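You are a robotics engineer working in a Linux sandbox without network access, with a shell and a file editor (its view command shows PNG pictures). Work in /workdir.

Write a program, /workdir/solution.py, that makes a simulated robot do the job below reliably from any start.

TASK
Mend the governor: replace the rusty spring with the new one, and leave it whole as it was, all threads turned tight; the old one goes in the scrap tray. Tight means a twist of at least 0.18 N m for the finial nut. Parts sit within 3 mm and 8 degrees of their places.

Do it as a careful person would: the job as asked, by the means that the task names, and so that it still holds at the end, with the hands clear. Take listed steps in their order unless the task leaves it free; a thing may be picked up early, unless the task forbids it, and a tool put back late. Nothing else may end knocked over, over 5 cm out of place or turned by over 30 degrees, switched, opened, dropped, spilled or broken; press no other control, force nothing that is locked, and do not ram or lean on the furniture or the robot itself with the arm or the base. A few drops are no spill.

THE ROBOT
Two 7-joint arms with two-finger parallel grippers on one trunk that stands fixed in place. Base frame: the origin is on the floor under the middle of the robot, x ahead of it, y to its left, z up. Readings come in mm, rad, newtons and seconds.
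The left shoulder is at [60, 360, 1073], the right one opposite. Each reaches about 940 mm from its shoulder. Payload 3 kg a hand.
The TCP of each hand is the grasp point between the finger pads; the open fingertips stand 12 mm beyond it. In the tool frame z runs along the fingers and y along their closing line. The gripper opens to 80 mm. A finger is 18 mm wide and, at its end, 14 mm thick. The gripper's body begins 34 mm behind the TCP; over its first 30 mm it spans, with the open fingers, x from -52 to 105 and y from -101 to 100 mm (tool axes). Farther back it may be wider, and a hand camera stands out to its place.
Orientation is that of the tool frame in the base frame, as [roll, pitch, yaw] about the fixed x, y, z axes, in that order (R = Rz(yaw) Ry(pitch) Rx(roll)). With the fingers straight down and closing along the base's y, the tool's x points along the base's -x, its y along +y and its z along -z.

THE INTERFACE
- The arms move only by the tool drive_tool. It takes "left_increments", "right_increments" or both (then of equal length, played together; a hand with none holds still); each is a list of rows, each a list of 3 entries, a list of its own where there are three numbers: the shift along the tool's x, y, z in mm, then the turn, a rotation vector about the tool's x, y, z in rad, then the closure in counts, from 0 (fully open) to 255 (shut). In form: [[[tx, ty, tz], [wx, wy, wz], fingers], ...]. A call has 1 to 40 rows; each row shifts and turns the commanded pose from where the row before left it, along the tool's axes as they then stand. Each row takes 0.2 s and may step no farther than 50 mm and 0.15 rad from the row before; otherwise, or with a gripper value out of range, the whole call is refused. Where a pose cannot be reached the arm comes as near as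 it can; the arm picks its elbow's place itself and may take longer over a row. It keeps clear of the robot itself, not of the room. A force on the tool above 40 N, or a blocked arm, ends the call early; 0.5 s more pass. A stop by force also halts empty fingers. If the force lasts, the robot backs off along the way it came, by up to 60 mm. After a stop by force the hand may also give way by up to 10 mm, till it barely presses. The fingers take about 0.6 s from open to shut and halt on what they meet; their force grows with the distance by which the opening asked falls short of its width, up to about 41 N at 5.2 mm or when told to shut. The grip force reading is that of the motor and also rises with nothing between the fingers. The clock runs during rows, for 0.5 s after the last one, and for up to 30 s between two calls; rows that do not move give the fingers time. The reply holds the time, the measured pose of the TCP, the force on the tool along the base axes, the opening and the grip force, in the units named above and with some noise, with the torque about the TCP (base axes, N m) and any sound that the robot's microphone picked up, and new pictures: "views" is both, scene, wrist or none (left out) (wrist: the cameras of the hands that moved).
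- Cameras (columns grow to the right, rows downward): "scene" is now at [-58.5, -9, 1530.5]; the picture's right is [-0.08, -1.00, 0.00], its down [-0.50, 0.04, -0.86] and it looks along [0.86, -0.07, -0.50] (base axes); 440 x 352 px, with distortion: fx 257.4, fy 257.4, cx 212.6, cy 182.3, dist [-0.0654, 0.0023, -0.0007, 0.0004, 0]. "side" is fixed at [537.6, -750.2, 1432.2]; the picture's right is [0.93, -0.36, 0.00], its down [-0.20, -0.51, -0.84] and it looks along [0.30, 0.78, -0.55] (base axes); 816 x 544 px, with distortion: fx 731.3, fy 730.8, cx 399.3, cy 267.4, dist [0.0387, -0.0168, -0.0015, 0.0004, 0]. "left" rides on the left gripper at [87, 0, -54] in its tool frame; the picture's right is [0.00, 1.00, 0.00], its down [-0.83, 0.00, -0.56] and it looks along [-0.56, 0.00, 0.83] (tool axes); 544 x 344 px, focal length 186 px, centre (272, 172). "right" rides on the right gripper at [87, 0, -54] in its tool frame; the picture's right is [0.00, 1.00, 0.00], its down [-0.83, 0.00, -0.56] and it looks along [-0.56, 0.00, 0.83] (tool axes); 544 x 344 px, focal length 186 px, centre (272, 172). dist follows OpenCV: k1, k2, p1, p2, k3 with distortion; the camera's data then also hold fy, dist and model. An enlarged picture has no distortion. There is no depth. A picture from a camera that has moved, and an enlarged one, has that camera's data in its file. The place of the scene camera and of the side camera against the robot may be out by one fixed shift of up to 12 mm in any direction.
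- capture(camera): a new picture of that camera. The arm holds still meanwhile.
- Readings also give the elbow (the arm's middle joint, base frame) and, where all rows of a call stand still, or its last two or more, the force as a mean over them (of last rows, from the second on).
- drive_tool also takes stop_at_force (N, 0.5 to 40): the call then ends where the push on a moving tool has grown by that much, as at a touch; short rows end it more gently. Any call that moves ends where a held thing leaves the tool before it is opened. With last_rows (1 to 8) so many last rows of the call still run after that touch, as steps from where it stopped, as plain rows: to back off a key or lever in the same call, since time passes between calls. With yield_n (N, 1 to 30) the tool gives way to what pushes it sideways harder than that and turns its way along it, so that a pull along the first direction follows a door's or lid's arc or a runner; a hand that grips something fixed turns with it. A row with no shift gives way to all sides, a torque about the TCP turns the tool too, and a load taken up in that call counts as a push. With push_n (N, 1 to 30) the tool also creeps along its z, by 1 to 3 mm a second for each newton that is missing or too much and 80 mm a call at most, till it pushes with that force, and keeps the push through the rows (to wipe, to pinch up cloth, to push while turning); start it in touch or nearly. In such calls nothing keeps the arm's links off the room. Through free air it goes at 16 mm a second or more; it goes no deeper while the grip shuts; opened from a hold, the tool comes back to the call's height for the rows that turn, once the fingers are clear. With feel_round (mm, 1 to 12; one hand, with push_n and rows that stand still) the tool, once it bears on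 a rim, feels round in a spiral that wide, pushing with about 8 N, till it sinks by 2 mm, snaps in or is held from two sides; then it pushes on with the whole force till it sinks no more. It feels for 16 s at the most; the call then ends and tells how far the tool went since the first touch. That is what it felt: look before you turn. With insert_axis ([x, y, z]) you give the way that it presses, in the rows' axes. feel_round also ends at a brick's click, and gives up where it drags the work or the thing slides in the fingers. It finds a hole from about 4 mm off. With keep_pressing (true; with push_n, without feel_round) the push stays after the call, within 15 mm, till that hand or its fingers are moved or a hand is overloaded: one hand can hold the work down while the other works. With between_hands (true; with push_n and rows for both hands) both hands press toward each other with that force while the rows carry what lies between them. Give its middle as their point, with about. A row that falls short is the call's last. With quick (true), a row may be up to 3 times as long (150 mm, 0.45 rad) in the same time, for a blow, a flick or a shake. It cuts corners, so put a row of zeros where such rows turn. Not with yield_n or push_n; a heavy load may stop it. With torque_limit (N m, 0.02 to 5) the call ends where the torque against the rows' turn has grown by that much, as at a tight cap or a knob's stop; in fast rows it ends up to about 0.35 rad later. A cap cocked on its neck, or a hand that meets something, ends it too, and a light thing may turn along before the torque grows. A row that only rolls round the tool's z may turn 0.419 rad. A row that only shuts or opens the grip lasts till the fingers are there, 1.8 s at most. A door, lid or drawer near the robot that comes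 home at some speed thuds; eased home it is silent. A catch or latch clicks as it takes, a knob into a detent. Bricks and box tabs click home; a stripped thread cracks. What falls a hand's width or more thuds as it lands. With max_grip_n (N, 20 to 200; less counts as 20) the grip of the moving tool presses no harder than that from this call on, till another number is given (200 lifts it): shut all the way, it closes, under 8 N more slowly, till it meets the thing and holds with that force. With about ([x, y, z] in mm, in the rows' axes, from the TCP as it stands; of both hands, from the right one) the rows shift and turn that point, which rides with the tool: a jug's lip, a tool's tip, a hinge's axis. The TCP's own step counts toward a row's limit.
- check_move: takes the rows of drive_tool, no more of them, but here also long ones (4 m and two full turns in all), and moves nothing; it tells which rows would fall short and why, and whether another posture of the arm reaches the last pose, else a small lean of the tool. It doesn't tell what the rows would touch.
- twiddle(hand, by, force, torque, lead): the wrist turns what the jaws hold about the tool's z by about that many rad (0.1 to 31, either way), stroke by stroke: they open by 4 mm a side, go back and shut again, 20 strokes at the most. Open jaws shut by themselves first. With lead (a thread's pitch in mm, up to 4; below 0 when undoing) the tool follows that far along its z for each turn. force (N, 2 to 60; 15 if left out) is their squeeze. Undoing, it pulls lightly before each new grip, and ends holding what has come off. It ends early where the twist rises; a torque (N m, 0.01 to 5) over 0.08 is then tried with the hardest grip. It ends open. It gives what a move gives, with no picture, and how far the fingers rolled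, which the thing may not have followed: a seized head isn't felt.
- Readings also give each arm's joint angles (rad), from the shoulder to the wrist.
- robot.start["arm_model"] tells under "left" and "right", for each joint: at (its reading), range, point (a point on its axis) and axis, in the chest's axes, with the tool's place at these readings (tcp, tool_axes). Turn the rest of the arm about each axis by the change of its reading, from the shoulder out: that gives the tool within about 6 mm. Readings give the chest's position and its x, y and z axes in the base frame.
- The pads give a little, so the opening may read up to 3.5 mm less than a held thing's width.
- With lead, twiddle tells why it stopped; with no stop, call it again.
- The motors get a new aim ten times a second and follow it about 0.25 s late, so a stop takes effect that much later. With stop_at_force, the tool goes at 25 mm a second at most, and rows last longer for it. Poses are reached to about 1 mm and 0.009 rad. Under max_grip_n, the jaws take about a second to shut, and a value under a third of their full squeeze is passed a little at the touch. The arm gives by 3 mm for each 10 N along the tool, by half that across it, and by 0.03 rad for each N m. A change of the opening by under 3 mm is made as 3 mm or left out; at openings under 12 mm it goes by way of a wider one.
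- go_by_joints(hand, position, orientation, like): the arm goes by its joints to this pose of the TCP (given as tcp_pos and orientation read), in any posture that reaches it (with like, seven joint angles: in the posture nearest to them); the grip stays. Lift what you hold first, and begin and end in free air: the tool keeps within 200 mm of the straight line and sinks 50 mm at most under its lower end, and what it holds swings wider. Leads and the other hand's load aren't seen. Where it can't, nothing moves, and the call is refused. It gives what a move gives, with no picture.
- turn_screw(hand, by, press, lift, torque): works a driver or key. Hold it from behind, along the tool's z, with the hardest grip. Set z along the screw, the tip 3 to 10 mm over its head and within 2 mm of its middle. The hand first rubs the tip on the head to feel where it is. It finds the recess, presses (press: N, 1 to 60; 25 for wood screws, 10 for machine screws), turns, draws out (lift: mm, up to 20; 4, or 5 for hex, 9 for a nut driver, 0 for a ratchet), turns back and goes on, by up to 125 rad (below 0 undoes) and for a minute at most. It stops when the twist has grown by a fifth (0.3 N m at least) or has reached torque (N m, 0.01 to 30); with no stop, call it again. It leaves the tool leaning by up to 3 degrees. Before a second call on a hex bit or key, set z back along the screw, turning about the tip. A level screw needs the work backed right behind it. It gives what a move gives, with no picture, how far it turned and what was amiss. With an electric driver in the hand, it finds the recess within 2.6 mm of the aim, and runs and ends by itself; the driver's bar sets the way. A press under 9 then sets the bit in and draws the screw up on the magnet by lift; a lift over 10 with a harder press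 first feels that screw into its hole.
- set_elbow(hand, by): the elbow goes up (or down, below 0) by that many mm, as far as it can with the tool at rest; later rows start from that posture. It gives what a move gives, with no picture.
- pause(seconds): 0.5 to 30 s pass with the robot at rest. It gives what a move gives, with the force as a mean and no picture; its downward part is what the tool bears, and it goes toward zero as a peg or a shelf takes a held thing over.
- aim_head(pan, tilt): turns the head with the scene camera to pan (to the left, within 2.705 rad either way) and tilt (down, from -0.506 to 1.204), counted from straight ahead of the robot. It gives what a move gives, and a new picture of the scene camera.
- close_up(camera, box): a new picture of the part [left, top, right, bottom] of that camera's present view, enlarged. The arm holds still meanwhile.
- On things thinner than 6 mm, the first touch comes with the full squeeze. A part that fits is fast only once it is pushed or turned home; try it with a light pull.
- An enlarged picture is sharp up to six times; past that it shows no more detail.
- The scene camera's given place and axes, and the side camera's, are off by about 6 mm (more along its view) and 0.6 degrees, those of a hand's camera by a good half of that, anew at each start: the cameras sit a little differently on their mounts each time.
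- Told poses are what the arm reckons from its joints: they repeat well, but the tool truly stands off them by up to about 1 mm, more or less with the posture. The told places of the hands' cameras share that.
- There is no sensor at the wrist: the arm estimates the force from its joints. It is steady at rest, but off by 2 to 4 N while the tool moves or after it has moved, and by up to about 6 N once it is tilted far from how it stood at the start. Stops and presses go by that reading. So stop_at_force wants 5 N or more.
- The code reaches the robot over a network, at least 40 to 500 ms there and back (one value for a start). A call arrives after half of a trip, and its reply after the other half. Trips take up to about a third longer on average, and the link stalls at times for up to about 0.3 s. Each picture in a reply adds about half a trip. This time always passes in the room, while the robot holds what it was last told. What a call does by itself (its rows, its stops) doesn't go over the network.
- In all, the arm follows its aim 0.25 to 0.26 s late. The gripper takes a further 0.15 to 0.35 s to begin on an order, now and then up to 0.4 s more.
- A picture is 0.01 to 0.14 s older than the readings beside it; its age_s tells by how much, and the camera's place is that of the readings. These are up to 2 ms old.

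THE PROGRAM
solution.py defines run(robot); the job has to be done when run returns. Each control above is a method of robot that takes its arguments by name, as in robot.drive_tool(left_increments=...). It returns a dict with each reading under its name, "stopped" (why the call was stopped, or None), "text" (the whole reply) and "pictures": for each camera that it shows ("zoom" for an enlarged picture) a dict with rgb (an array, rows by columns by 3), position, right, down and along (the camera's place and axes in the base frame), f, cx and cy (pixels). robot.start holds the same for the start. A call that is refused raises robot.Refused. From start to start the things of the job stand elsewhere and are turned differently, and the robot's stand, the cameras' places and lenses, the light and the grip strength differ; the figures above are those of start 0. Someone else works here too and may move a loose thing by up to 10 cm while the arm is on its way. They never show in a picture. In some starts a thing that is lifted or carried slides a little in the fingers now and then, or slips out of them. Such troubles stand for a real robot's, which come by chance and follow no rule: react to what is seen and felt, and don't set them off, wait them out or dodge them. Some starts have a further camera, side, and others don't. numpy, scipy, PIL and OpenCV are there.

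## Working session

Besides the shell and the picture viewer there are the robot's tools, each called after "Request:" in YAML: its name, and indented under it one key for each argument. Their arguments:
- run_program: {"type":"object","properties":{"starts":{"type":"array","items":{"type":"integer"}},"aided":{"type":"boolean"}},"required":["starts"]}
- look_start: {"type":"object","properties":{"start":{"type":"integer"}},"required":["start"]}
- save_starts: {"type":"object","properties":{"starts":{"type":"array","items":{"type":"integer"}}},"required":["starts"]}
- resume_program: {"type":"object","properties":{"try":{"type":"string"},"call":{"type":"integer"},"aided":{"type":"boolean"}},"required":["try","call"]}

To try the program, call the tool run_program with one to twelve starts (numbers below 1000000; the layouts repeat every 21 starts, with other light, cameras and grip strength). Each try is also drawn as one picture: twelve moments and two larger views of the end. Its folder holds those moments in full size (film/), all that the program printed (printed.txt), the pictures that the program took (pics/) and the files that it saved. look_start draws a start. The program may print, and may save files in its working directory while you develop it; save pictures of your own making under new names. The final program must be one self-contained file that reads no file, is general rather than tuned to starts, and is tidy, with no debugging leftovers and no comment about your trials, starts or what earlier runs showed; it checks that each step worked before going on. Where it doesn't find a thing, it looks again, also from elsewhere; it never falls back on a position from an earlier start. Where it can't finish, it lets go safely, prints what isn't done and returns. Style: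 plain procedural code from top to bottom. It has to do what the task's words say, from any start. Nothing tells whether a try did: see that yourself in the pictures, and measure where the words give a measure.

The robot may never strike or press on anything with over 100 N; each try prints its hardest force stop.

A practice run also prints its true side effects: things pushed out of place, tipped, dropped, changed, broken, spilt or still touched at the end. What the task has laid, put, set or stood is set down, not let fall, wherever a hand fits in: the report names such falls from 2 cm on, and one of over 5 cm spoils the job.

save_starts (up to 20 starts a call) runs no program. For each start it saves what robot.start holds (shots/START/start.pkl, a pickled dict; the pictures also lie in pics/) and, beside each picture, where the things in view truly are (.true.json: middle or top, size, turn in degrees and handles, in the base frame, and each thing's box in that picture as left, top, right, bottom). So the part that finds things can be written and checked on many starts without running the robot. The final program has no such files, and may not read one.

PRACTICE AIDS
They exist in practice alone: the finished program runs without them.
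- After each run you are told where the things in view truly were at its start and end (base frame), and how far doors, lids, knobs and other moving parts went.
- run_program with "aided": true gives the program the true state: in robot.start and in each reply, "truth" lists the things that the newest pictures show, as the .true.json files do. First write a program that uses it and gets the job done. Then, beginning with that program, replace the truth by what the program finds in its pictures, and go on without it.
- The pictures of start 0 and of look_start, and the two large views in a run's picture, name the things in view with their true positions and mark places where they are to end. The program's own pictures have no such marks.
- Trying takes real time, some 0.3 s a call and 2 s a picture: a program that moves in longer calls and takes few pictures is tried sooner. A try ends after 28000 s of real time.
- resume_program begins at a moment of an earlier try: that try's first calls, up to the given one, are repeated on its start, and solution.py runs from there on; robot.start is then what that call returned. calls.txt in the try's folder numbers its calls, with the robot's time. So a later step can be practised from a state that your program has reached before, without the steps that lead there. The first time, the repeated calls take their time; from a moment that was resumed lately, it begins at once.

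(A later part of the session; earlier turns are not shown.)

View /workdir/runs/096_start1029/pics/375_zoom.png

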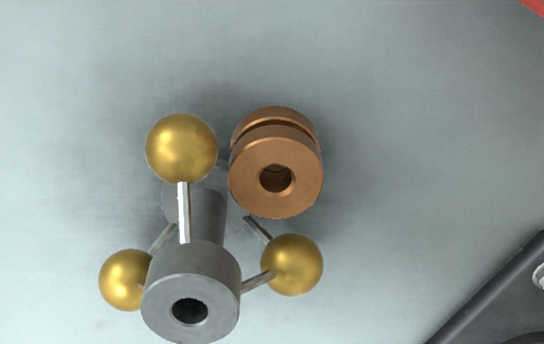

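View /workdir/runs/096_start1029/film.png

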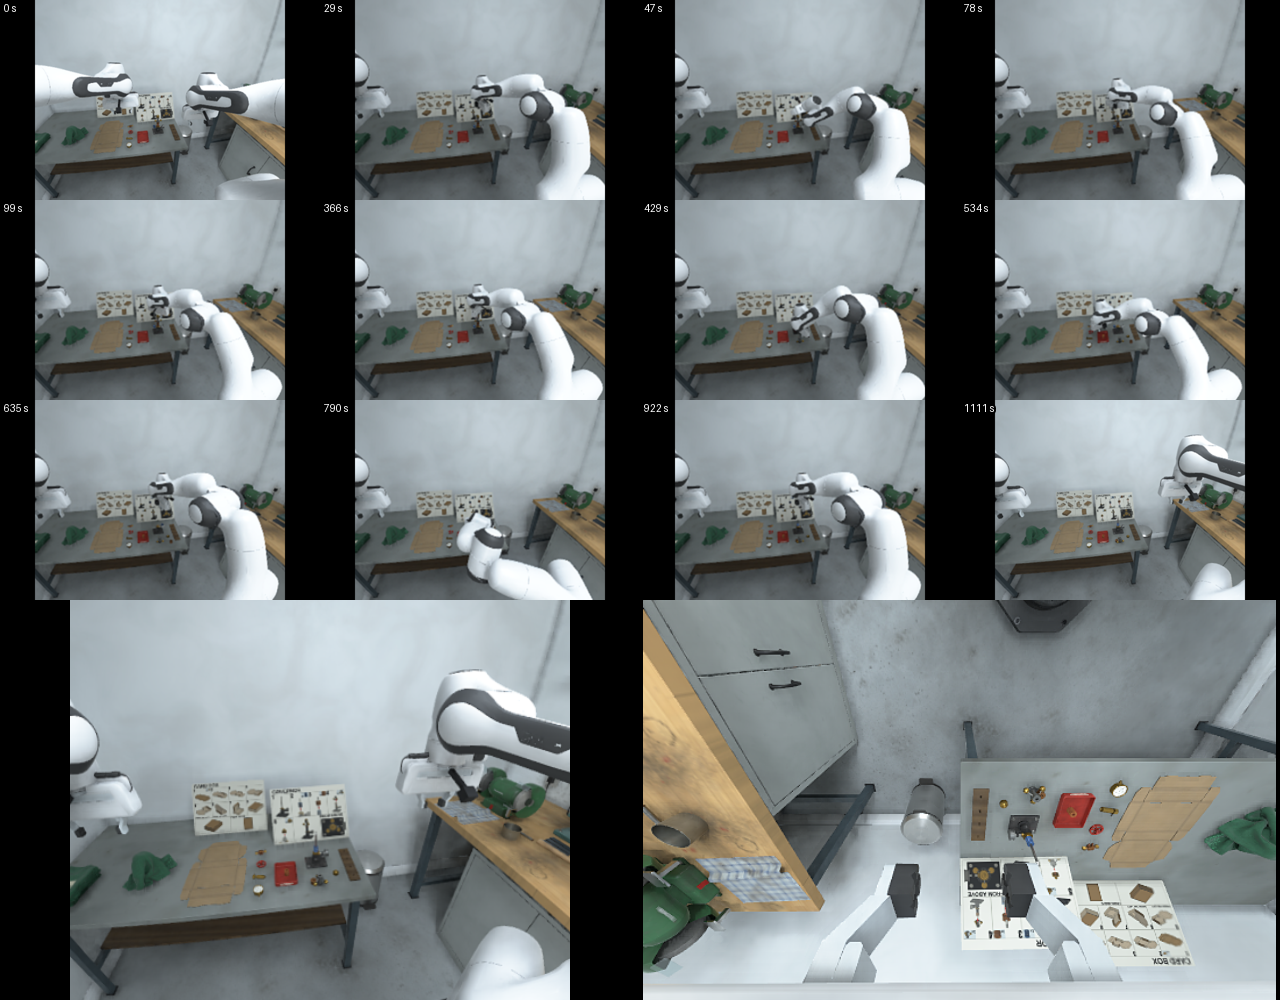

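```bash
cd /workdir && ls dev/src && wc -l dev/src/* && grep -n "^def " solution.py && tail -70 runs/096_start1029/calls.txt | cut -c1-170
```

```text
10_head.py
20_geom.py
30_arm.py
35_model.py
40_vision.py
42_fit.py
44_map.py
50_motion.py
55_look.py
60_steps.py
   45 dev/src/10_head.py
   53 dev/src/20_geom.py
  126 dev/src/30_arm.py
  110 dev/src/35_model.py
   63 dev/src/40_vision.py
  175 dev/src/42_fit.py
  108 dev/src/44_map.py
  217 dev/src/50_motion.py
  207 dev/src/55_look.py
  550 dev/src/60_steps.py
 1654 total
50:def pose_at(place=(0, 0, 0), turn=(0, 0, 0)):
57:def carried(pose, points):
62:def shifted(pose, shift):
68:def hand_pose(place, heading, tilt):
74:def leaning(axis):
80:def tilt_of(pose):
84:def bearing(vectors):
88:def wrapped(angle, period=2 * np.pi):
92:def ring(radius, height, count=24):
97:def lattice(*axes):
119:def finger_boxes(opening):
125:def box_corners(boxes):
129:def arm_model(start, hand):
142:def arm_chain(arm, joints):
156:def postures(arm, poses, joints, rounds=30, easing=0.7):
174:def natural_postures(arm, poses):
185:def spin_of(pose):
191:def seen_from(pose, balls):
196:def box_gap(boxes, balls):
201:def rod_gap(start, end, radius, balls):
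207:def clearances(job, pose, joints, opening, solids):
236:def drum(radius, bottom, top):
240:def globe(centre, radius):
244:def shape_of(name):
258:def middle_of(name, pose):
262:def lowest_of(name, pose):
266:def resting(name, spot, heading, tilt, roll=0):
272:def seat_of(job, name):
277:def height_over_seat(job, name, pose):
281:def alike(name, pose):
286:def on_spindle(job, pose):
290:def balls_at(points, radius):
295:def solid_of(name, pose):
308:def stand_solid(stand):
318:def solids(job, *without):
325:def known_pieces(job):
333:def gap_between(balls, others):
339:def colour_cast(rgb):
345:def view_of(picture, cast=None, mount=np.eye(4)):
356:def pixels(view, points):
363:def sampled(image, places, outside=0.0):
369:def tint(view, colour):
377:def spot_governor(views):
402:def sight(view, colour, pieces, covers):
408:def outline(seen, pose):
433:def edges(seen, places, normals, reach):
449:def fit(sights, place, spread, reaches):
486:def best_pose(name, views, guesses, spread, axes=np.eye(3)):
506:def slid_onto_brass(views, heads):
519:def right_way_up(views, head):
533:def lying_pose(name, views, spot):
549:def rough_governor(views, foot):
564:def fit_with_camera(views, colour, pieces, covers, pose, spread):
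577:def rays(view, places):
582:def marked_points(first, second):
597:def tall_things(pairs, stand):
606:def board_through(points, bench):
627:def seen_from_above(views, images, cells, covers=()):
639:def share_of(layers):
643:def bench_cells(job, height=0.0):
648:def map_bench(job, views):
660:def likely_places(job, name, views, covers):
671:def pulley_side(stand, views):
685:def call(job, control, **arguments):
692:def reading(job, name):
696:def tool_pose(job):
700:def way(start, goal, stride, spin=0.0):
711:def rows_along(job, poses):
717:def drive(job, rows, **options):
726:def move_straight(job, goal, stride=20, **options):
730:def closure_for(opening):
734:def set_opening(job, opening):
739:def rise(job, height, **options):
743:def shape_hand(job, opening):
752:def within_reach(job, poses):
759:def way_is_free(job, legs, things):
776:def toward_shoulder(job, point):
781:def raised(job, pose, level):
789:def plan_route(job, goal, onward):
808:def lift_elbow(job):
816:def travel(job, goal, onward=None):
833:def ranked(job, poses, opening, things, lift=0.0, wishes=0.0):
853:def take_arm(job, hand):
857:def rest_pose(job):
862:def rest_arm(job):
868:def unwind(job):
882:def change_arm(job, hand):
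888:def able_arms(job, ways, *arguments):
902:def eye_of(start, hand):
910:def camera_at(job, tool):
915:def look(job, point=None, span=100):
932:def circle_over(job, centre, height):
943:def span_of(name):
947:def two_views(job, name, point, span):
972:def note(job, name, pose):
977:def seen_on_spindle(job, name):
990:def find(job, name, views=()):
1009:def learn_eye(job, name):
1021:def confirm(job, name):
1036:def confirm_tray(job):
1046:def fit_governor(job, views, stand):
1057:def survey(job, foot):
1088:def find_governor(job):
1109:def grip_of(tilt, height, back):
1114:def grips_of(name):
1119:def opening_for(name):
1123:def rise_from(job, pose):
1128:def holds(job, name, poses, grip):
1136:def seats(job, name, grip):
1143:def can_roll(name, place):
1148:def grasps(job, name, place, grips):
1158:def true_grasps(job, name):
1169:def hands_at(point, opening):
1179:def rough_grasps(job, name):
1194:def ways_to_room(job, name):
1214:def poses_behind(job, name, forward):
1229:def swung(pose, forward, run, climb, swing):
1235:def pushes(job, name):
1262:def parking_spots(job, name):
1287:def leavings(job, name, spot, tilt):
1294:def parking_poses(job, name):
1315:def tray_poses(job, name):
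1323:def held_pose(job):
1327:def holding(job):
1338:def hover_for(job, hand):
1344:def back_off(job):
1348:def let_go(job):
1359:def spin_to_middle(job):
1364:def turn_nut(job, angle, **options):
1389:def nudge(job, name):
1406:def approach(job, name):
1422:def heed_clutter(job, name, pose):
1429:def pick(job, name):
1462:def check_grip(job):
1478:def carry(job, goals):
1492:def lower(job, goal):
1503:def set_down(job, goals):
1517:def feel_for_hole(job):
1522:def tighten(job):
1537:def put_on_spindle(job, name):
1561:def put_in_tray(job, name):
1567:def has_arrived(job, name, target):
1581:def bring(job, name, target):
1604:def give_up(job):
1616:def new_job(robot):
1634:def run(robot):
272 857.0 s capture
273 857.8 s check_move
274 861.5 s drive_tool
275 862.0 s capture
276 863.1 s check_move
277 866.4 s drive_tool
278 866.9 s close_up
279 867.9 s check_move
280 875.5 s drive_tool
281 876.0 s close_up
282 907.9 s set_elbow
283 908.5 s check_move
284 911.8 s drive_tool
285 912.2 s capture
286 913.0 s check_move
287 916.8 s drive_tool
288 917.3 s capture
289 918.1 s check_move
290 921.7 s drive_tool
291 922.2 s capture
292 922.9 s check_move
293 926.6 s drive_tool
294 927.1 s capture
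295 928.3 s check_move
296 931.6 s drive_tool
297 932.1 s close_up
298 933.0 s check_move
299 940.6 s drive_tool
300 941.2 s close_up
301 973.0 s set_elbow
302 973.6 s check_move
303 976.8 s drive_tool
304 977.4 s capture
305 978.2 s check_move
306 982.0 s drive_tool
307 982.4 s capture
308 983.2 s check_move
309 986.9 s drive_tool
310 987.3 s capture
311 988.2 s check_move
312 991.8 s drive_tool
313 992.4 s capture
314 993.7 s check_move
315 996.9 s drive_tool
316 997.4 s close_up
317 998.4 s check_move
318 1006.0 s drive_tool
319 1006.5 s close_up
320 1038.4 s set_elbow
321 1039.0 s check_move
322 1042.3 s drive_tool
323 1042.9 s capture
324 1043.7 s check_move
325 1047.4 s drive_tool
326 1048.0 s capture
327 1048.8 s check_move
328 1052.3 s drive_tool
329 1052.8 s capture
330 1053.6 s check_move
331 1057.2 s drive_tool
332 1057.7 s capture
333 1058.8 s check_move
334 1062.0 s drive_tool
335 1062.6 s close_up
336 1063.7 s check_move
337 1071.3 s drive_tool
338 1071.8 s close_up
339 1103.7 s set_elbow
340 1104.3 s check_move
341 1111.1 s drive_tool
```

```bash
cd /workdir && cat dev/src/10_head.py dev/src/60_steps.py
```

```text
"""Mends the governor: the rusty spring comes out, the new one goes in, the nut is turned tight.

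Lengths are in mm, forces in N. A pose is a 4x4 matrix in the base frame. A part's own frame
has its origin in the middle of its foot and z along its bore.
"""
from contextlib import suppress
from functools import cache
from itertools import chain, islice, product
from types import SimpleNamespace

import cv2
import numpy as np
from scipy import ndimage
from scipy.spatial import cKDTree
from scipy.spatial.transform import Rotation

UP = np.array([0.0, 0.0, 1.0])

# The things of the job. seat: the height of the foot over the bench when assembled; radius: where
# the fingers take it; period: the turn after which it looks the same; rests: the tilts at which it
# can lie; lean: the tilt from which it still drops back on its foot; grips: the hand's tilt against
# the bore, the height taken, and how far the hand stays back.
SPRING = dict(seat=72, length=27, radius=10.8, period=0, rests=(0, 90), lean=14,
              grips=[(50, 25, 0), (57, 25, 0), (80, 18, 7), (70, 19, 7), (90, 18, 7), (60, 19, 7), (50, 19, 7),
                     (0, 25, 0), (12, 25, 0), (22, 25, 0), (35, 25, 0)])
THINGS = {
    "rusty spring": SimpleNamespace(colour="copper", **SPRING),
    "new spring": SimpleNamespace(colour="blue", **SPRING),
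    "sleeve": SimpleNamespace(colour="copper", seat=100, length=20, radius=12.8, period=0, rests=(0, 90), lean=30,
                              grips=[(48, 20, 0), (80, 11, 5), (65, 12, 5), (48, 13, 6), (90, 10, 5), (0, 18, 0),
                                     (25, 18, 0)]),
    "head": SimpleNamespace(colour="brass", seat=120, length=52, radius=12.0, period=120, rests=(0, 60, 111), lean=14,
                            grips=[(0, 53, 0), (25, 51, 0), (50, 49, 2), (70, 48, 5), (80, 47, 5), (90, 47, 5)]),
    "nut": SimpleNamespace(colour="brass", seat=172, length=26, radius=13.5, period=0, rests=(0, 90, 132), lean=44,
                           grips=[(0, 14, 0), (20, 12, 3), (42, 8, 7), (65, 6, 5), (80, 6, 5), (90, 6, 5),
                                  (110, 6, 5), (132, 6, 5)]),
    "tray": SimpleNamespace(colour="red", length=23, radius=65.0, period=180, rests=(0,)),
}
SPINDLE_TIP = 182       # over the bench
PITCH, THREAD = 1.25, 7   # of the nut's thread, and how far the nut goes down it
TWIST = 0.2             # N m that the nut has to stand
HOVER = 45              # the hand stands back by this much for its last look at a part
WIDE = 44               # the opening for a rough pinch
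SURE = 0.6              # so much of a model's outline has to be seen for the thing to count as found
HUES = {"brass": (30, 52), "copper": (12, 31), "warm": (14, 52), "red": (-14, 12), "blue": (200, 232)}


# ---------------------------------------------------------------- choosing grips and places

def grip_of(tilt, height, back):
    """The hand's pose in the part's frame."""
    return hand_pose(UP * height, 0, tilt) @ pose_at(-back * UP)


def grips_of(name):
    """The part's grips, first with the hand's camera on top, then with the hand turned over."""
    return [grip_of(*numbers) @ pose_at(turn=roll * UP) for roll, numbers in product((0, np.pi), THINGS[name].grips)]


def opening_for(name):
    return 2 * THINGS[name].radius + 15


def rise_from(job, pose):
    """How far a part has to go straight up from this pose to be free."""
    return job.bench + SPINDLE_TIP + 14 - pose[2, 3] if on_spindle(job, pose) else 30.0


def holds(job, name, poses, grip):
    """Those of the part's poses in which the hand can have it by this grip, the roomiest first."""
    gone = [other for other, pose in job.places.items()
            if on_spindle(job, pose) and THINGS[other].seat >= THINGS[name].seat]
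    hands = [pose @ grip for pose in poses]
    return [poses[i] for i in ranked(job, hands, opening_for(name), solids(job, name, *gone), rise_from(job, poses[0]))]


def seats(job, name, grip):
    """The poses in which this grip lets the working hand seat the part; the nut is turned from above."""
    if job.hand != job.main or (name == "nut" and grip[2, 2] > -0.99):
        return []
    return holds(job, name, alike(name, seat_of(job, name)), grip)


def can_roll(name, place):
    """Springs and sleeve roll when they lie, and either of their ends can then be the top."""
    return THINGS[name].rests == (0, 90) and tilt_of(place) > 60


def grasps(job, name, place, grips):
    """Yields the part's pose at this place with one of the grips that takes it there."""
    poses = alike(name, place)
    if can_roll(name, place):
        poses += alike(name, place @ pose_at(UP * THINGS[name].length, (np.pi, 0, 0)))
    for grip in grips:
        for pose in holds(job, name, poses, grip)[:9:3]:
            yield pose, grip


def true_grasps(job, name):
    """Yields the grasps for the part where it is, those first with which it can be seated."""
    others = []
    for pose, grip in grasps(job, name, job.places[name], grips_of(name)):
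        if seats(job, name, grip):
            yield pose, grip
        elif not on_spindle(job, pose):
            others.append((pose, grip))
    yield from others


def hands_at(point, opening):
    """Hand poses at the point with every heading, upright and leaning every way, and their fingertips' corners."""
    leans = np.vstack([(0, 0, 0)] + [ring(np.radians(lean), 0, 36) for lean in (8, 14, 20, 26, 32, 38, 44)])
    hands = np.array([pose_at(point, lean) for lean in leans])[:, None] @ [
        hand_pose((0, 0, 0), heading, 0) for heading in range(0, 360, 15)]
    hands = hands.reshape(-1, 4, 4)
    corners = box_corners(finger_boxes(opening)[::2]).reshape(-1, 3)
    return hands, corners @ hands[:, :3, :3].transpose(0, 2, 1) + point


def rough_grasps(job, name):
    """Yields pinches from any side, the head by its highest ball; they serve only to move the part."""
    place = job.places[name]
    cores = carried(place, BALL_CENTRES if name == "head" else shape_of(name)[0][0].mean(0)[None])
    hands, tips = hands_at(cores[cores[:, 2].argmax()], WIDE)
    back = np.maximum((tips[..., 2].min(1) - lowest_of(name, place) - 2.5) / hands[:, 2, 2], 0)
    usable = (back < 10) & (np.abs(hands[:, 2, 1]) < 0.45) & (not on_spindle(job, place))
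    if name == "head":
        usable &= np.abs(hands[:, :3, 1] @ place[:3, 2]) < 0.4
    for aside in (0, 5, -5) if usable.any() else ():
        near = [hand @ pose_at((aside, 0, -distance)) for hand, distance in zip(hands[usable], back[usable])]
        for i in ranked(job, near, WIDE, solids(job), 30, -back[usable] / 8)[:15:3]:
            yield place, np.linalg.inv(place) @ near[i]


def ways_to_room(job, name):
    """Free ways for the part over the bench, the roomiest first: direction, length, and whether it can then be taken.

    A part that can roll goes only along its axis or across it.
    """
    place, things = job.places[name], solids(job, name)
    solid, middle = solid_of(name, place), middle_of(name, place)
    ways = carried(pose_at(turn=UP * bearing(place[:3, 2])), ring(1, 0, 4 if can_roll(name, place) else 12))
    cells, rated = bench_cells(job), []
    for length, forward in product((90, 55, 30, 15), ways):
        shift = length * forward
        gaps = [gap_between(solid + [*forward * part, 0], things) for part in np.arange(length, 10, -10)]
        bare = job.bare.ravel()[np.linalg.norm(cells - middle - shift, axis=2).argmin()]
        if min(gaps) > -1 and (bare > 25 or length < 40):
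            there = SimpleNamespace(**{**vars(job), "places": {**job.places, name: shifted(place, shift)}})
            helps = next(chain(true_grasps(there, name), rough_grasps(there, name)), None) is not None
            rated.append((min(gaps[0], 40) + 15 * forward @ toward_shoulder(job, middle), forward, length, helps))
    return [entry[1:] for entry in sorted(rated, key=lambda entry: -entry[0])]


def poses_behind(job, name, forward):
    """The poses that the shut hand can take just behind the part, as low as may be."""
    place = job.places[name]
    solid, (hands, tips) = solid_of(name, place), hands_at(middle_of(name, place), 0)
    offsets = np.column_stack([-12 * hands[:, :2, 2], lowest_of(name, place) - tips[..., 2].min(1)])
    behind = (solid[:, :3] @ forward - solid[:, 3]).min() - 3.5 - ((tips + offsets[:, None]) @ forward).max(1)
    offsets += np.outer(behind, forward)
    for height in (3, 6):
        poses = [shifted(hand, offset + height * UP) for hand, offset in zip(hands, offsets)]
        order = ranked(job, poses, 0, solids(job, name), 30)
        if order:
            break
    return [poses[i] for i in order]


def swung(pose, forward, run, climb, swing):
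    """The hand's pose moved forward and up, its fingers swung forward."""
    place = pose[:3, 3]
    return pose_at(place + run * forward + climb * UP, swing * np.cross(forward, UP)) @ shifted(pose, -place)


def pushes(job, name):
    """Yields the poses of the shut hand, one for each row, for a push or a flick.

    Where the hand can't follow a part that rolls to a better place, it swings back from the wrist
    as far as there is room, and sets the part rolling with a short, rising flick.
    """
    place, things, ways = job.places[name], solids(job, name), ways_to_room(job, name)
    rolling = [forward for forward, length, _ in ways
               if length == 30 and can_roll(name, place) and abs(forward @ place[:3, 2]) < 0.1
               and np.linalg.norm(middle_of(name, place) + 180 * forward - job.stand[:3, 3]) < 210]
    flicks = [*product((18, 17, 16, 15), (0, 0.05)), (18, 0.13), (15, 0.13)]
    strokes = [(forward, 4 + length, 0, 0) for forward, length, helps in ways if helps]
    strokes += [(forward, run, run, swing) for run, swing in flicks for forward in rolling]
    strokes += [(forward, 4 + length, 0, 0) for forward, length, helps in ways if not helps]
    starts_for = cache(lambda *forward: poses_behind(job, name, np.array(forward)))
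    for forward, run, climb, swing in strokes:
        starts = starts_for(*forward)
        ends = [swung(start, forward, run, climb, swing) for start in starts]
        for i in ranked(job, ends, 0, things, 30)[:20] if starts else ():
            start, end = starts[i], ends[i]
            if all(ranked(job, [pose], 0, things, 30) for pose in way(start, end, 15)):
                backswings = [swung(start, forward, -back, 4.5 + back / 4, -back / 165) for back in (18, 15, 12, 9)]
                run_up = [pose for pose in backswings if ranked(job, [pose], 0, things, 30)][:1]
                yield [*run_up, start, end] if climb else way(start, end, 6)
                break


def parking_spots(job, name):
    """Bare spots near the governor, the best first.

    They leave room for the head and round the new spring, and lie apart from those that this part has had.
    """
    cells, bare = bench_cells(job)[::4, ::4].reshape(-1, 3), job.bare[::4, ::4].ravel()
    size = 38 if name == "head" else 14
    distance = np.linalg.norm(cells - job.stand[:3, 3], axis=1)
    usable = (bare > size + 4) & (distance > 75) & (distance < 200)
    cells, bare, distance = cells[usable], bare[usable] - size, distance[usable]
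    taken, wanted = solids(job, name), [job.tall, balls_at(job.tried_spots, 40)]
    if name == "nut" and on_spindle(job, job.places.get("head", job.stand)):
        wanted += [balls_at(spot + 20 * UP, 45) for spot in parking_spots(job, "head")[:1]]
    if not on_spindle(job, job.places.get("new spring", seat_of(job, "new spring"))):
        room = lattice([-20, 20], np.arange(-90, 91, 30), [-60, -110, -160, -210])
        wanted += [balls_at(carried(pose @ grip, room), 25)
                   for pose, grip in islice(true_grasps(job, "new spring"), 1)]
    free, spare = (np.array([gap_between(balls_at(cell + 20 * UP, size), balls) for cell in cells])
                   for balls in (taken, np.vstack(wanted)))
    reach = np.linalg.norm((cells - job.arms[job.main].points[0])[:, :2], axis=1)
    merit = (np.minimum(bare, 30) + np.minimum(free, 45) + 2 * np.minimum(spare, 20)
             - 0.1 * distance - 0.3 * np.maximum(np.abs(reach - 600) - 80, 0))
    return [cells[i] for i in np.argsort(-merit) if free[i] > 8]


def leavings(job, name, spot, tilt):
    """The poses in which the held part can be let down on the spot, tilted away from the hand."""
    grip = np.linalg.inv(job.in_hand)
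    hanging = [resting(name, spot + 4 * UP, heading, np.copysign(tilt, grip[0, 2])) for heading in range(0, 360, 10)]
    return [shifted(pose, -4 * UP) for pose in holds(job, name, hanging, grip)[:4:3]]


def parking_poses(job, name):
    """Yields poses in which to leave the held part, as upright as can be.

    First come those from which it can be seated, then those from which it can be set more upright.
    """
    hand, part, spots = job.hand, THINGS[name], parking_spots(job, name)
    tilts = [tilt_of(held_pose(job))] if job.rough else [0, part.lean / 2, part.lean, *part.rests[1:]]
    take_arm(job, job.main)
    seating = [grip for grip in grips_of(name) if seats(job, name, grip)]
    take_arm(job, hand)
    for aim, tilt, spot in product(("seat", "right", None), tilts, spots[:40:2] + spots[40:200:8]):
        grips = seating if aim == "seat" else [grip_of(*numbers) for numbers in part.grips if numbers[0] < tilt + 5]
        for pose in leavings(job, name, spot, tilt):
            settled = pose if tilt > part.lean else resting(name, spot, np.degrees(bearing(pose[:3, 0])), 0)
            take_arm(job, job.main)
            useful = aim is None or next(grasps(job, name, settled, grips), None)
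            take_arm(job, hand)
            if useful:
                yield pose


def tray_poses(job, name):
    """Yields poses in the middle of the tray, the part leaning no more than the hand needs."""
    for tilt in (14, 30, 50, 90):
        yield from leavings(job, name, job.places["tray"][:3, 3] + 4 * UP, tilt)


# ---------------------------------------------------------------- handling the parts

def held_pose(job):
    return tool_pose(job) @ job.in_hand


def holding(job):
    """Tells whether the part is still between the fingers; if it is gone, they open."""
    if job.held:
        width = reading(job, "grip_width")
        if not (12 < width < WIDE - 4 if job.rough else abs(width - 2 * THINGS[job.held].radius) < 4):
            print(f"The {job.held} is not in the fingers.")
            job.held, job.lost_over_spindle = None, np.linalg.norm((held_pose(job) - job.stand)[:2, 3]) < 40
            set_opening(job, WIDE if job.rough else 40)
    return job.held is not None


def hover_for(job, hand):
    """Where the hand waits before and after this pose: back along its fingers or, for lack of room, above it."""
    back = hand @ pose_at(-HOVER * UP)
    return back if ranked(job, [back], float(reading(job, "grip_width")), solids(job), 1) else shifted(hand, HOVER * UP)


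def back_off(job):
    move_straight(job, hover_for(job, tool_pose(job)), 12)


def let_go(job):
    """Opens and backs off. A part that was let go leaning has to be found anew, any other is looked at."""
    name, pose, job.held = job.held, held_pose(job), None
    set_opening(job, opening_for(name))
    back_off(job)
    job.lost_over_spindle = on_spindle(job, pose)
    if tilt_of(pose) < 6 and not job.rough:
        job.places[name] = pose
        confirm(job, name)


def spin_to_middle(job):
    """The turn of the upright hand that brings its wrist to the middle of its range."""
    return (job.arm.limits[6].mean() - reading(job, "joint angles")[6]) * np.sign(job.arm.axes[6, 2])


def turn_nut(job, angle, **options):
    """Turns the nut down (up, if below 0) by this angle at most, the hand keeping level with it.

    Ends holding it, and tells whether the twist stopped it.
    """
    height, turned = held_pose(job)[2, 3] - job.bench, 0.0
    for _ in range(8):
        reply = call(job, "twiddle", hand=job.hand, by=min(max(angle, -12.5), 12.5),
                     lead=PITCH if angle > 0 else -PITCH, **options)
        if reading(job, "grip_width") < 2 * THINGS["nut"].radius + 3:
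            break
        job.arm.closure = closure_for(opening_for("nut"))
        turned += reply["fingers rolled"]
        foot = np.clip(height - turned * PITCH / (2 * np.pi), THINGS["nut"].seat, THINGS["nut"].seat + THREAD)
        grip, spin = grip_of(*THINGS["nut"].grips[0]), spin_to_middle(job)
        level = pose_at(job.stand[:3, 3] + foot * UP, UP * (spin_of(tool_pose(job)) + spin)) @ grip
        drive(job, rows_along(job, way(tool_pose(job), level, 5, spin)))
        lift_elbow(job)
        job.in_hand = np.linalg.inv(grip)
        if reply["stopped"] or turned / angle > 0.9:
            break
    set_opening(job, 0)
    return "torque" in (reply["stopped"] or "")


def nudge(job, name):
    """Pushes a part that no hand can take toward more room; either way it then has to be found anew."""
    for _ in able_arms(job, pushes, name) if not on_spindle(job, job.places[name]) else ():
        shape_hand(job, 0)
        for poses in islice(pushes(job, name), 6):
            if travel(job, shifted(poses[0], 30 * UP), poses[0]):
                if not move_straight(job, poses[0], 4, stop_at_force=8):
                    drive(job, rows_along(job, poses))
                move_straight(job, shifted(tool_pose(job), 30 * UP + 0.1 * (poses[0] - poses[-1])[:3, 3]))
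                del job.places[name]
                job.lost_over_spindle = False
                return
    job.misses, job.lost_over_spindle = job.misses + 1, on_spindle(job, job.places.pop(name))
    if job.misses > 3:
        raise RuntimeError(f"neither hand finds a way to the {name}")


def approach(job, name):
    """Brings a hand to hover before the part and returns the grip; after misses it passes over the best."""
    for job.rough, ways, opening in ((False, true_grasps, opening_for(name)), (True, rough_grasps, WIDE)):
        for _ in able_arms(job, ways, name):
            if job.hand == job.helper and not learn_eye(job, name):
                return None
            shape_hand(job, opening)
            choices = islice(ways(job, name), 15)
            for pose, grip in chain(list(islice(choices, job.misses + 1))[::-1], choices):
                if travel(job, hover_for(job, pose @ grip), pose @ grip):
                    job.places[name] = pose
                    return grip
    nudge(job, name)
    return None


def heed_clutter(job, name, pose):
    """The fingers were stopped short of the part: whatever else was seen lying round it counts as solid from now on."""
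    known = np.vstack([solids(job), solid_of(name, pose)])
    around = job.clutter[np.linalg.norm(job.clutter[:, :3] - middle_of(name, pose), axis=1) < 70]
    job.tall = np.vstack([job.tall, *[ball for ball in around if gap_between(ball[None], known) > 3]])


def pick(job, name):
    """Tries to take the part and to lift it free; a nut on its thread is unscrewed first."""
    unwind(job)
    grip = approach(job, name)
    if grip is None:
        return
    if not on_spindle(job, job.places[name]) and not confirm(job, name):
        job.misses += 1
        return
    move_straight(job, hover_for(job, job.places[name] @ grip))
    pose = job.places.pop(name)
    move_straight(job, pose @ grip, 6, stop_at_force=8)
    miss = (np.linalg.inv(tool_pose(job)) @ pose @ grip)[:3, 3]
    if np.linalg.norm(miss) < 4:
        set_opening(job, 0)
        job.held, job.in_hand = name, shifted(np.linalg.inv(grip), miss * [1, 0, 1])
    elif job.misses:
        heed_clutter(job, name, pose)
    if not holding(job):
        job.misses, job.lost_over_spindle = job.misses + 1, on_spindle(job, pose)
        back_off(job)
        return
    if name == "nut" and on_spindle(job, pose) and (job.misses or height_over_seat(job, name, pose) < THREAD - 2):
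        turn_nut(job, -65, force=22)
    goal = pose[2, 3] + rise_from(job, pose)
    for _ in range(3):
        if not holding(job) or not rise(job, goal - held_pose(job)[2, 3], stride=10, stop_at_force=15):
            return
    job.misses += 1
    if holding(job):
        let_go(job)


def check_grip(job):
    """Looks how the part sits between the fingers, and tells whether that is much as it was."""
    tool, pose = tool_pose(job), held_pose(job)
    views = [look(job, middle_of(job.held, pose), 20 + span_of(job.held))]
    seen, found = best_pose(job.held, views, [pose], [1.5, 0, 1.5, 0, 0.05, 0], tool[:3, :3])
    if found < SURE:
        swivels = [tool @ pose_at(turn=(0, angle, 0)) @ job.in_hand for angle in np.linspace(-0.8, 0.8, 9)]
        swivelled, better = best_pose(job.held, views, swivels, [2, 0, 2, 0, 0.15, 0], tool[:3, :3])
        if better > SURE + 0.2:
            seen, found = swivelled, better
    if found < SURE - 0.15:
        return True
    job.in_hand = np.linalg.inv(tool) @ seen
    return seen[:3, 2] @ pose[:3, 2] > 0.99


def carry(job, goals):
    """Brings the held part over the first of these poses that it can reach, and returns that one."""
    for goal in islice(goals, 12):
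        above, grip = shifted(goal, UP * rise_from(job, goal)), np.linalg.inv(job.in_hand)
        arrived = travel(job, above @ grip, goal @ grip)
        if not holding(job) or (arrived and not job.rough and not check_grip(job)):
            return None
        if arrived:
            move_straight(job, above @ np.linalg.inv(job.in_hand))
            return goal if holding(job) else None
    unwind(job)
    return None


def lower(job, goal):
    """Lets the held part down till it bears on something; returns how high over the goal it is then."""
    for _ in range(3):
        before = held_pose(job)[2, 3] - goal[2, 3]
        rise(job, -before - 4, stride=3, stop_at_force=6)
        after = held_pose(job)[2, 3] - goal[2, 3]
        if not holding(job) or after < 2 or before - after < 2:
            break
    return after


def set_down(job, goals):
    """Sets the held part down at one of these poses; where something is in the way, it notes that."""
    goal = carry(job, goals)
    if goal is None:
        return
    job.tried_spots.append(goal[:3, 3])
    height = lower(job, goal)
    if holding(job) and height > (25 if job.rough else 8):
        job.bare = np.minimum(job.bare, np.linalg.norm((bench_cells(job) - goal[:3, 3])[..., :2], axis=2) - 20)
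        rise(job, 30)
    elif holding(job):
        let_go(job)


def feel_for_hole(job):
    down = tool_pose(job)[:3, :3].T @ -UP
    drive(job, [[[0, 0, 0], [0, 0, 0], job.arm.closure]] * 3, push_n=8, feel_round=4, insert_axis=down.tolist())


def tighten(job):
    """Starts the gripped nut under a light press, screws it down and gives it a last, firmer turn.

    Tells whether it then stands the twist.
    """
    rolls = [-0.15] * int(spin_to_middle(job) / 0.15) + [0.15] * 15
    drive(job, [[[0, 0, 0], [0, 0, roll], job.arm.closure] for roll in rolls], push_n=6)
    for _ in range(3):
        for angle, force, torque in ((52, 22, TWIST), (0.6, 60, 1.4 * TWIST), (0.3, 60, TWIST)):
            stands = holding(job) and turn_nut(job, angle, force=force, torque=torque)
        if stands:
            break
    return stands


def put_on_spindle(job, name):
    """Lets the held part down the spindle to its seat, or the nut onto its thread and screws it down."""
    goal = carry(job, seats(job, name, np.linalg.inv(job.in_hand))[::2])
    if goal is None:
        return
    if name == "nut":
        goal = shifted(goal, UP * THREAD)
    for _ in range(5):
        height = lower(job, goal)
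        if height < 1.5 or not holding(job):
            break
        feel_for_hole(job)
        if held_pose(job)[2, 3] > goal[2, 3] + height - 1 or not on_spindle(job, held_pose(job)):
            break
    off = (held_pose(job) - goal)[:3, 3]
    if holding(job) and (off[2] > (2 if name == "nut" else 8) or np.linalg.norm(off[:2]) > 6):
        rise(job, rise_from(job, goal) - off[2], stride=10, stop_at_force=15)
        return
    if holding(job) and name == "nut":
        job.tight = tighten(job)
    if holding(job):
        let_go(job)


def put_in_tray(job, name):
    confirm_tray(job)
    if holding(job):
        set_down(job, tray_poses(job, name))


def has_arrived(job, name, target):
    pose = job.places[name]
    if target == "bench":
        return not on_spindle(job, pose)
    if target == "tray":
        local = carried(np.linalg.inv(job.places["tray"]), middle_of(name, pose))
        return (np.abs(local) < TRAY - [10, 10, 0]).all()
    turn = np.degrees(bearing(pose[:3, 0]) - bearing(seat_of(job, name)[:3, 0]))
    if not on_spindle(job, pose) or (name == "head" and abs(wrapped(turn, 120)) > 4.5):
        return False
    height = abs(height_over_seat(job, name, pose))
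    return height < 3 and job.tight if name == "nut" else height < 4.5


def bring(job, name, target):
    """Gets the part to the bench, the tray or the spindle. If its grip doesn't serve, it is put down and taken anew."""
    job.misses, job.tried_spots, tries = 0, [], 0
    for _ in range(30):
        if not holding(job):
            if name not in job.places:
                change_arm(job, job.main)
                find(job, name)
            if has_arrived(job, name, target):
                return
            pick(job, name)
            tries = 3 if job.rough else 0
        elif target == "tray" and tries < 3:
            put_in_tray(job, name)
            tries += 1
        elif target == "spindle" and tries < 3 and seats(job, name, np.linalg.inv(job.in_hand)):
            put_on_spindle(job, name)
            tries += 1
        else:
            set_down(job, parking_poses(job, name))
    raise RuntimeError(f"the {name} doesn't get to the {target}")


def give_up(job):
    """Sets down what the hand still holds: on a bare spot, or else right where it is."""
    if holding(job):
        set_down(job, parking_poses(job, job.held))
    if holding(job):
        lower(job, job.stand)
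    if holding(job):
        let_go(job)


# ---------------------------------------------------------------- the job

def new_job(robot):
    """All that the program knows. The survey adds the bench's height, its map and the choice of arms."""
    hands = ("left", "right")
    return SimpleNamespace(
        robot=robot, readings=robot.start,
        arms={hand: arm_model(robot.start, hand) for hand in hands},
        eyes={hand: eye_of(robot.start, hand) for hand in hands},
        stand=pose_at(),                # the pose of the governor's foot
        places={},                      # the poses of the things that are known and not held
        tall=np.zeros((0, 4)),          # balls that cover what else rises from the bench
        clutter=np.zeros((0, 4)),       # and what lies low on it
        held=None, in_hand=None,        # the part between the fingers, and its pose in the tool frame
        rough=False,                    # that part is only pinched
        lost_over_spindle=False,        # a part that is sought may have stayed on the spindle
        tight=False,                    # the nut has stood the twist
        tried_spots=[], misses=0, knocks=0)


def run(robot):
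    job = new_job(robot)
    steps = [("nut", "bench"), ("head", "bench"), ("sleeve", "bench"), ("rusty spring", "tray"),
             ("new spring", "spindle"), ("sleeve", "spindle"), ("head", "spindle"), ("nut", "spindle")]
    try:
        views = find_governor(job)
        find(job, "tray", views)
        find(job, "new spring", views)
        while steps:
            bring(job, *steps[0])
            del steps[0]
        # Someone may have moved the tray or the old spring meanwhile.
        steps.append(("rusty spring", "tray"))
        confirm_tray(job)
        find(job, "rusty spring")
        bring(job, *steps[0])
        print("The governor is mended.")
    except (RuntimeError, robot.Refused) as trouble:
        print(f"Stopped: {trouble}. Not done:", ", ".join(f"{name} to the {target}" for name, target in steps))
        give_up(job)
    rest_arm(job)
```

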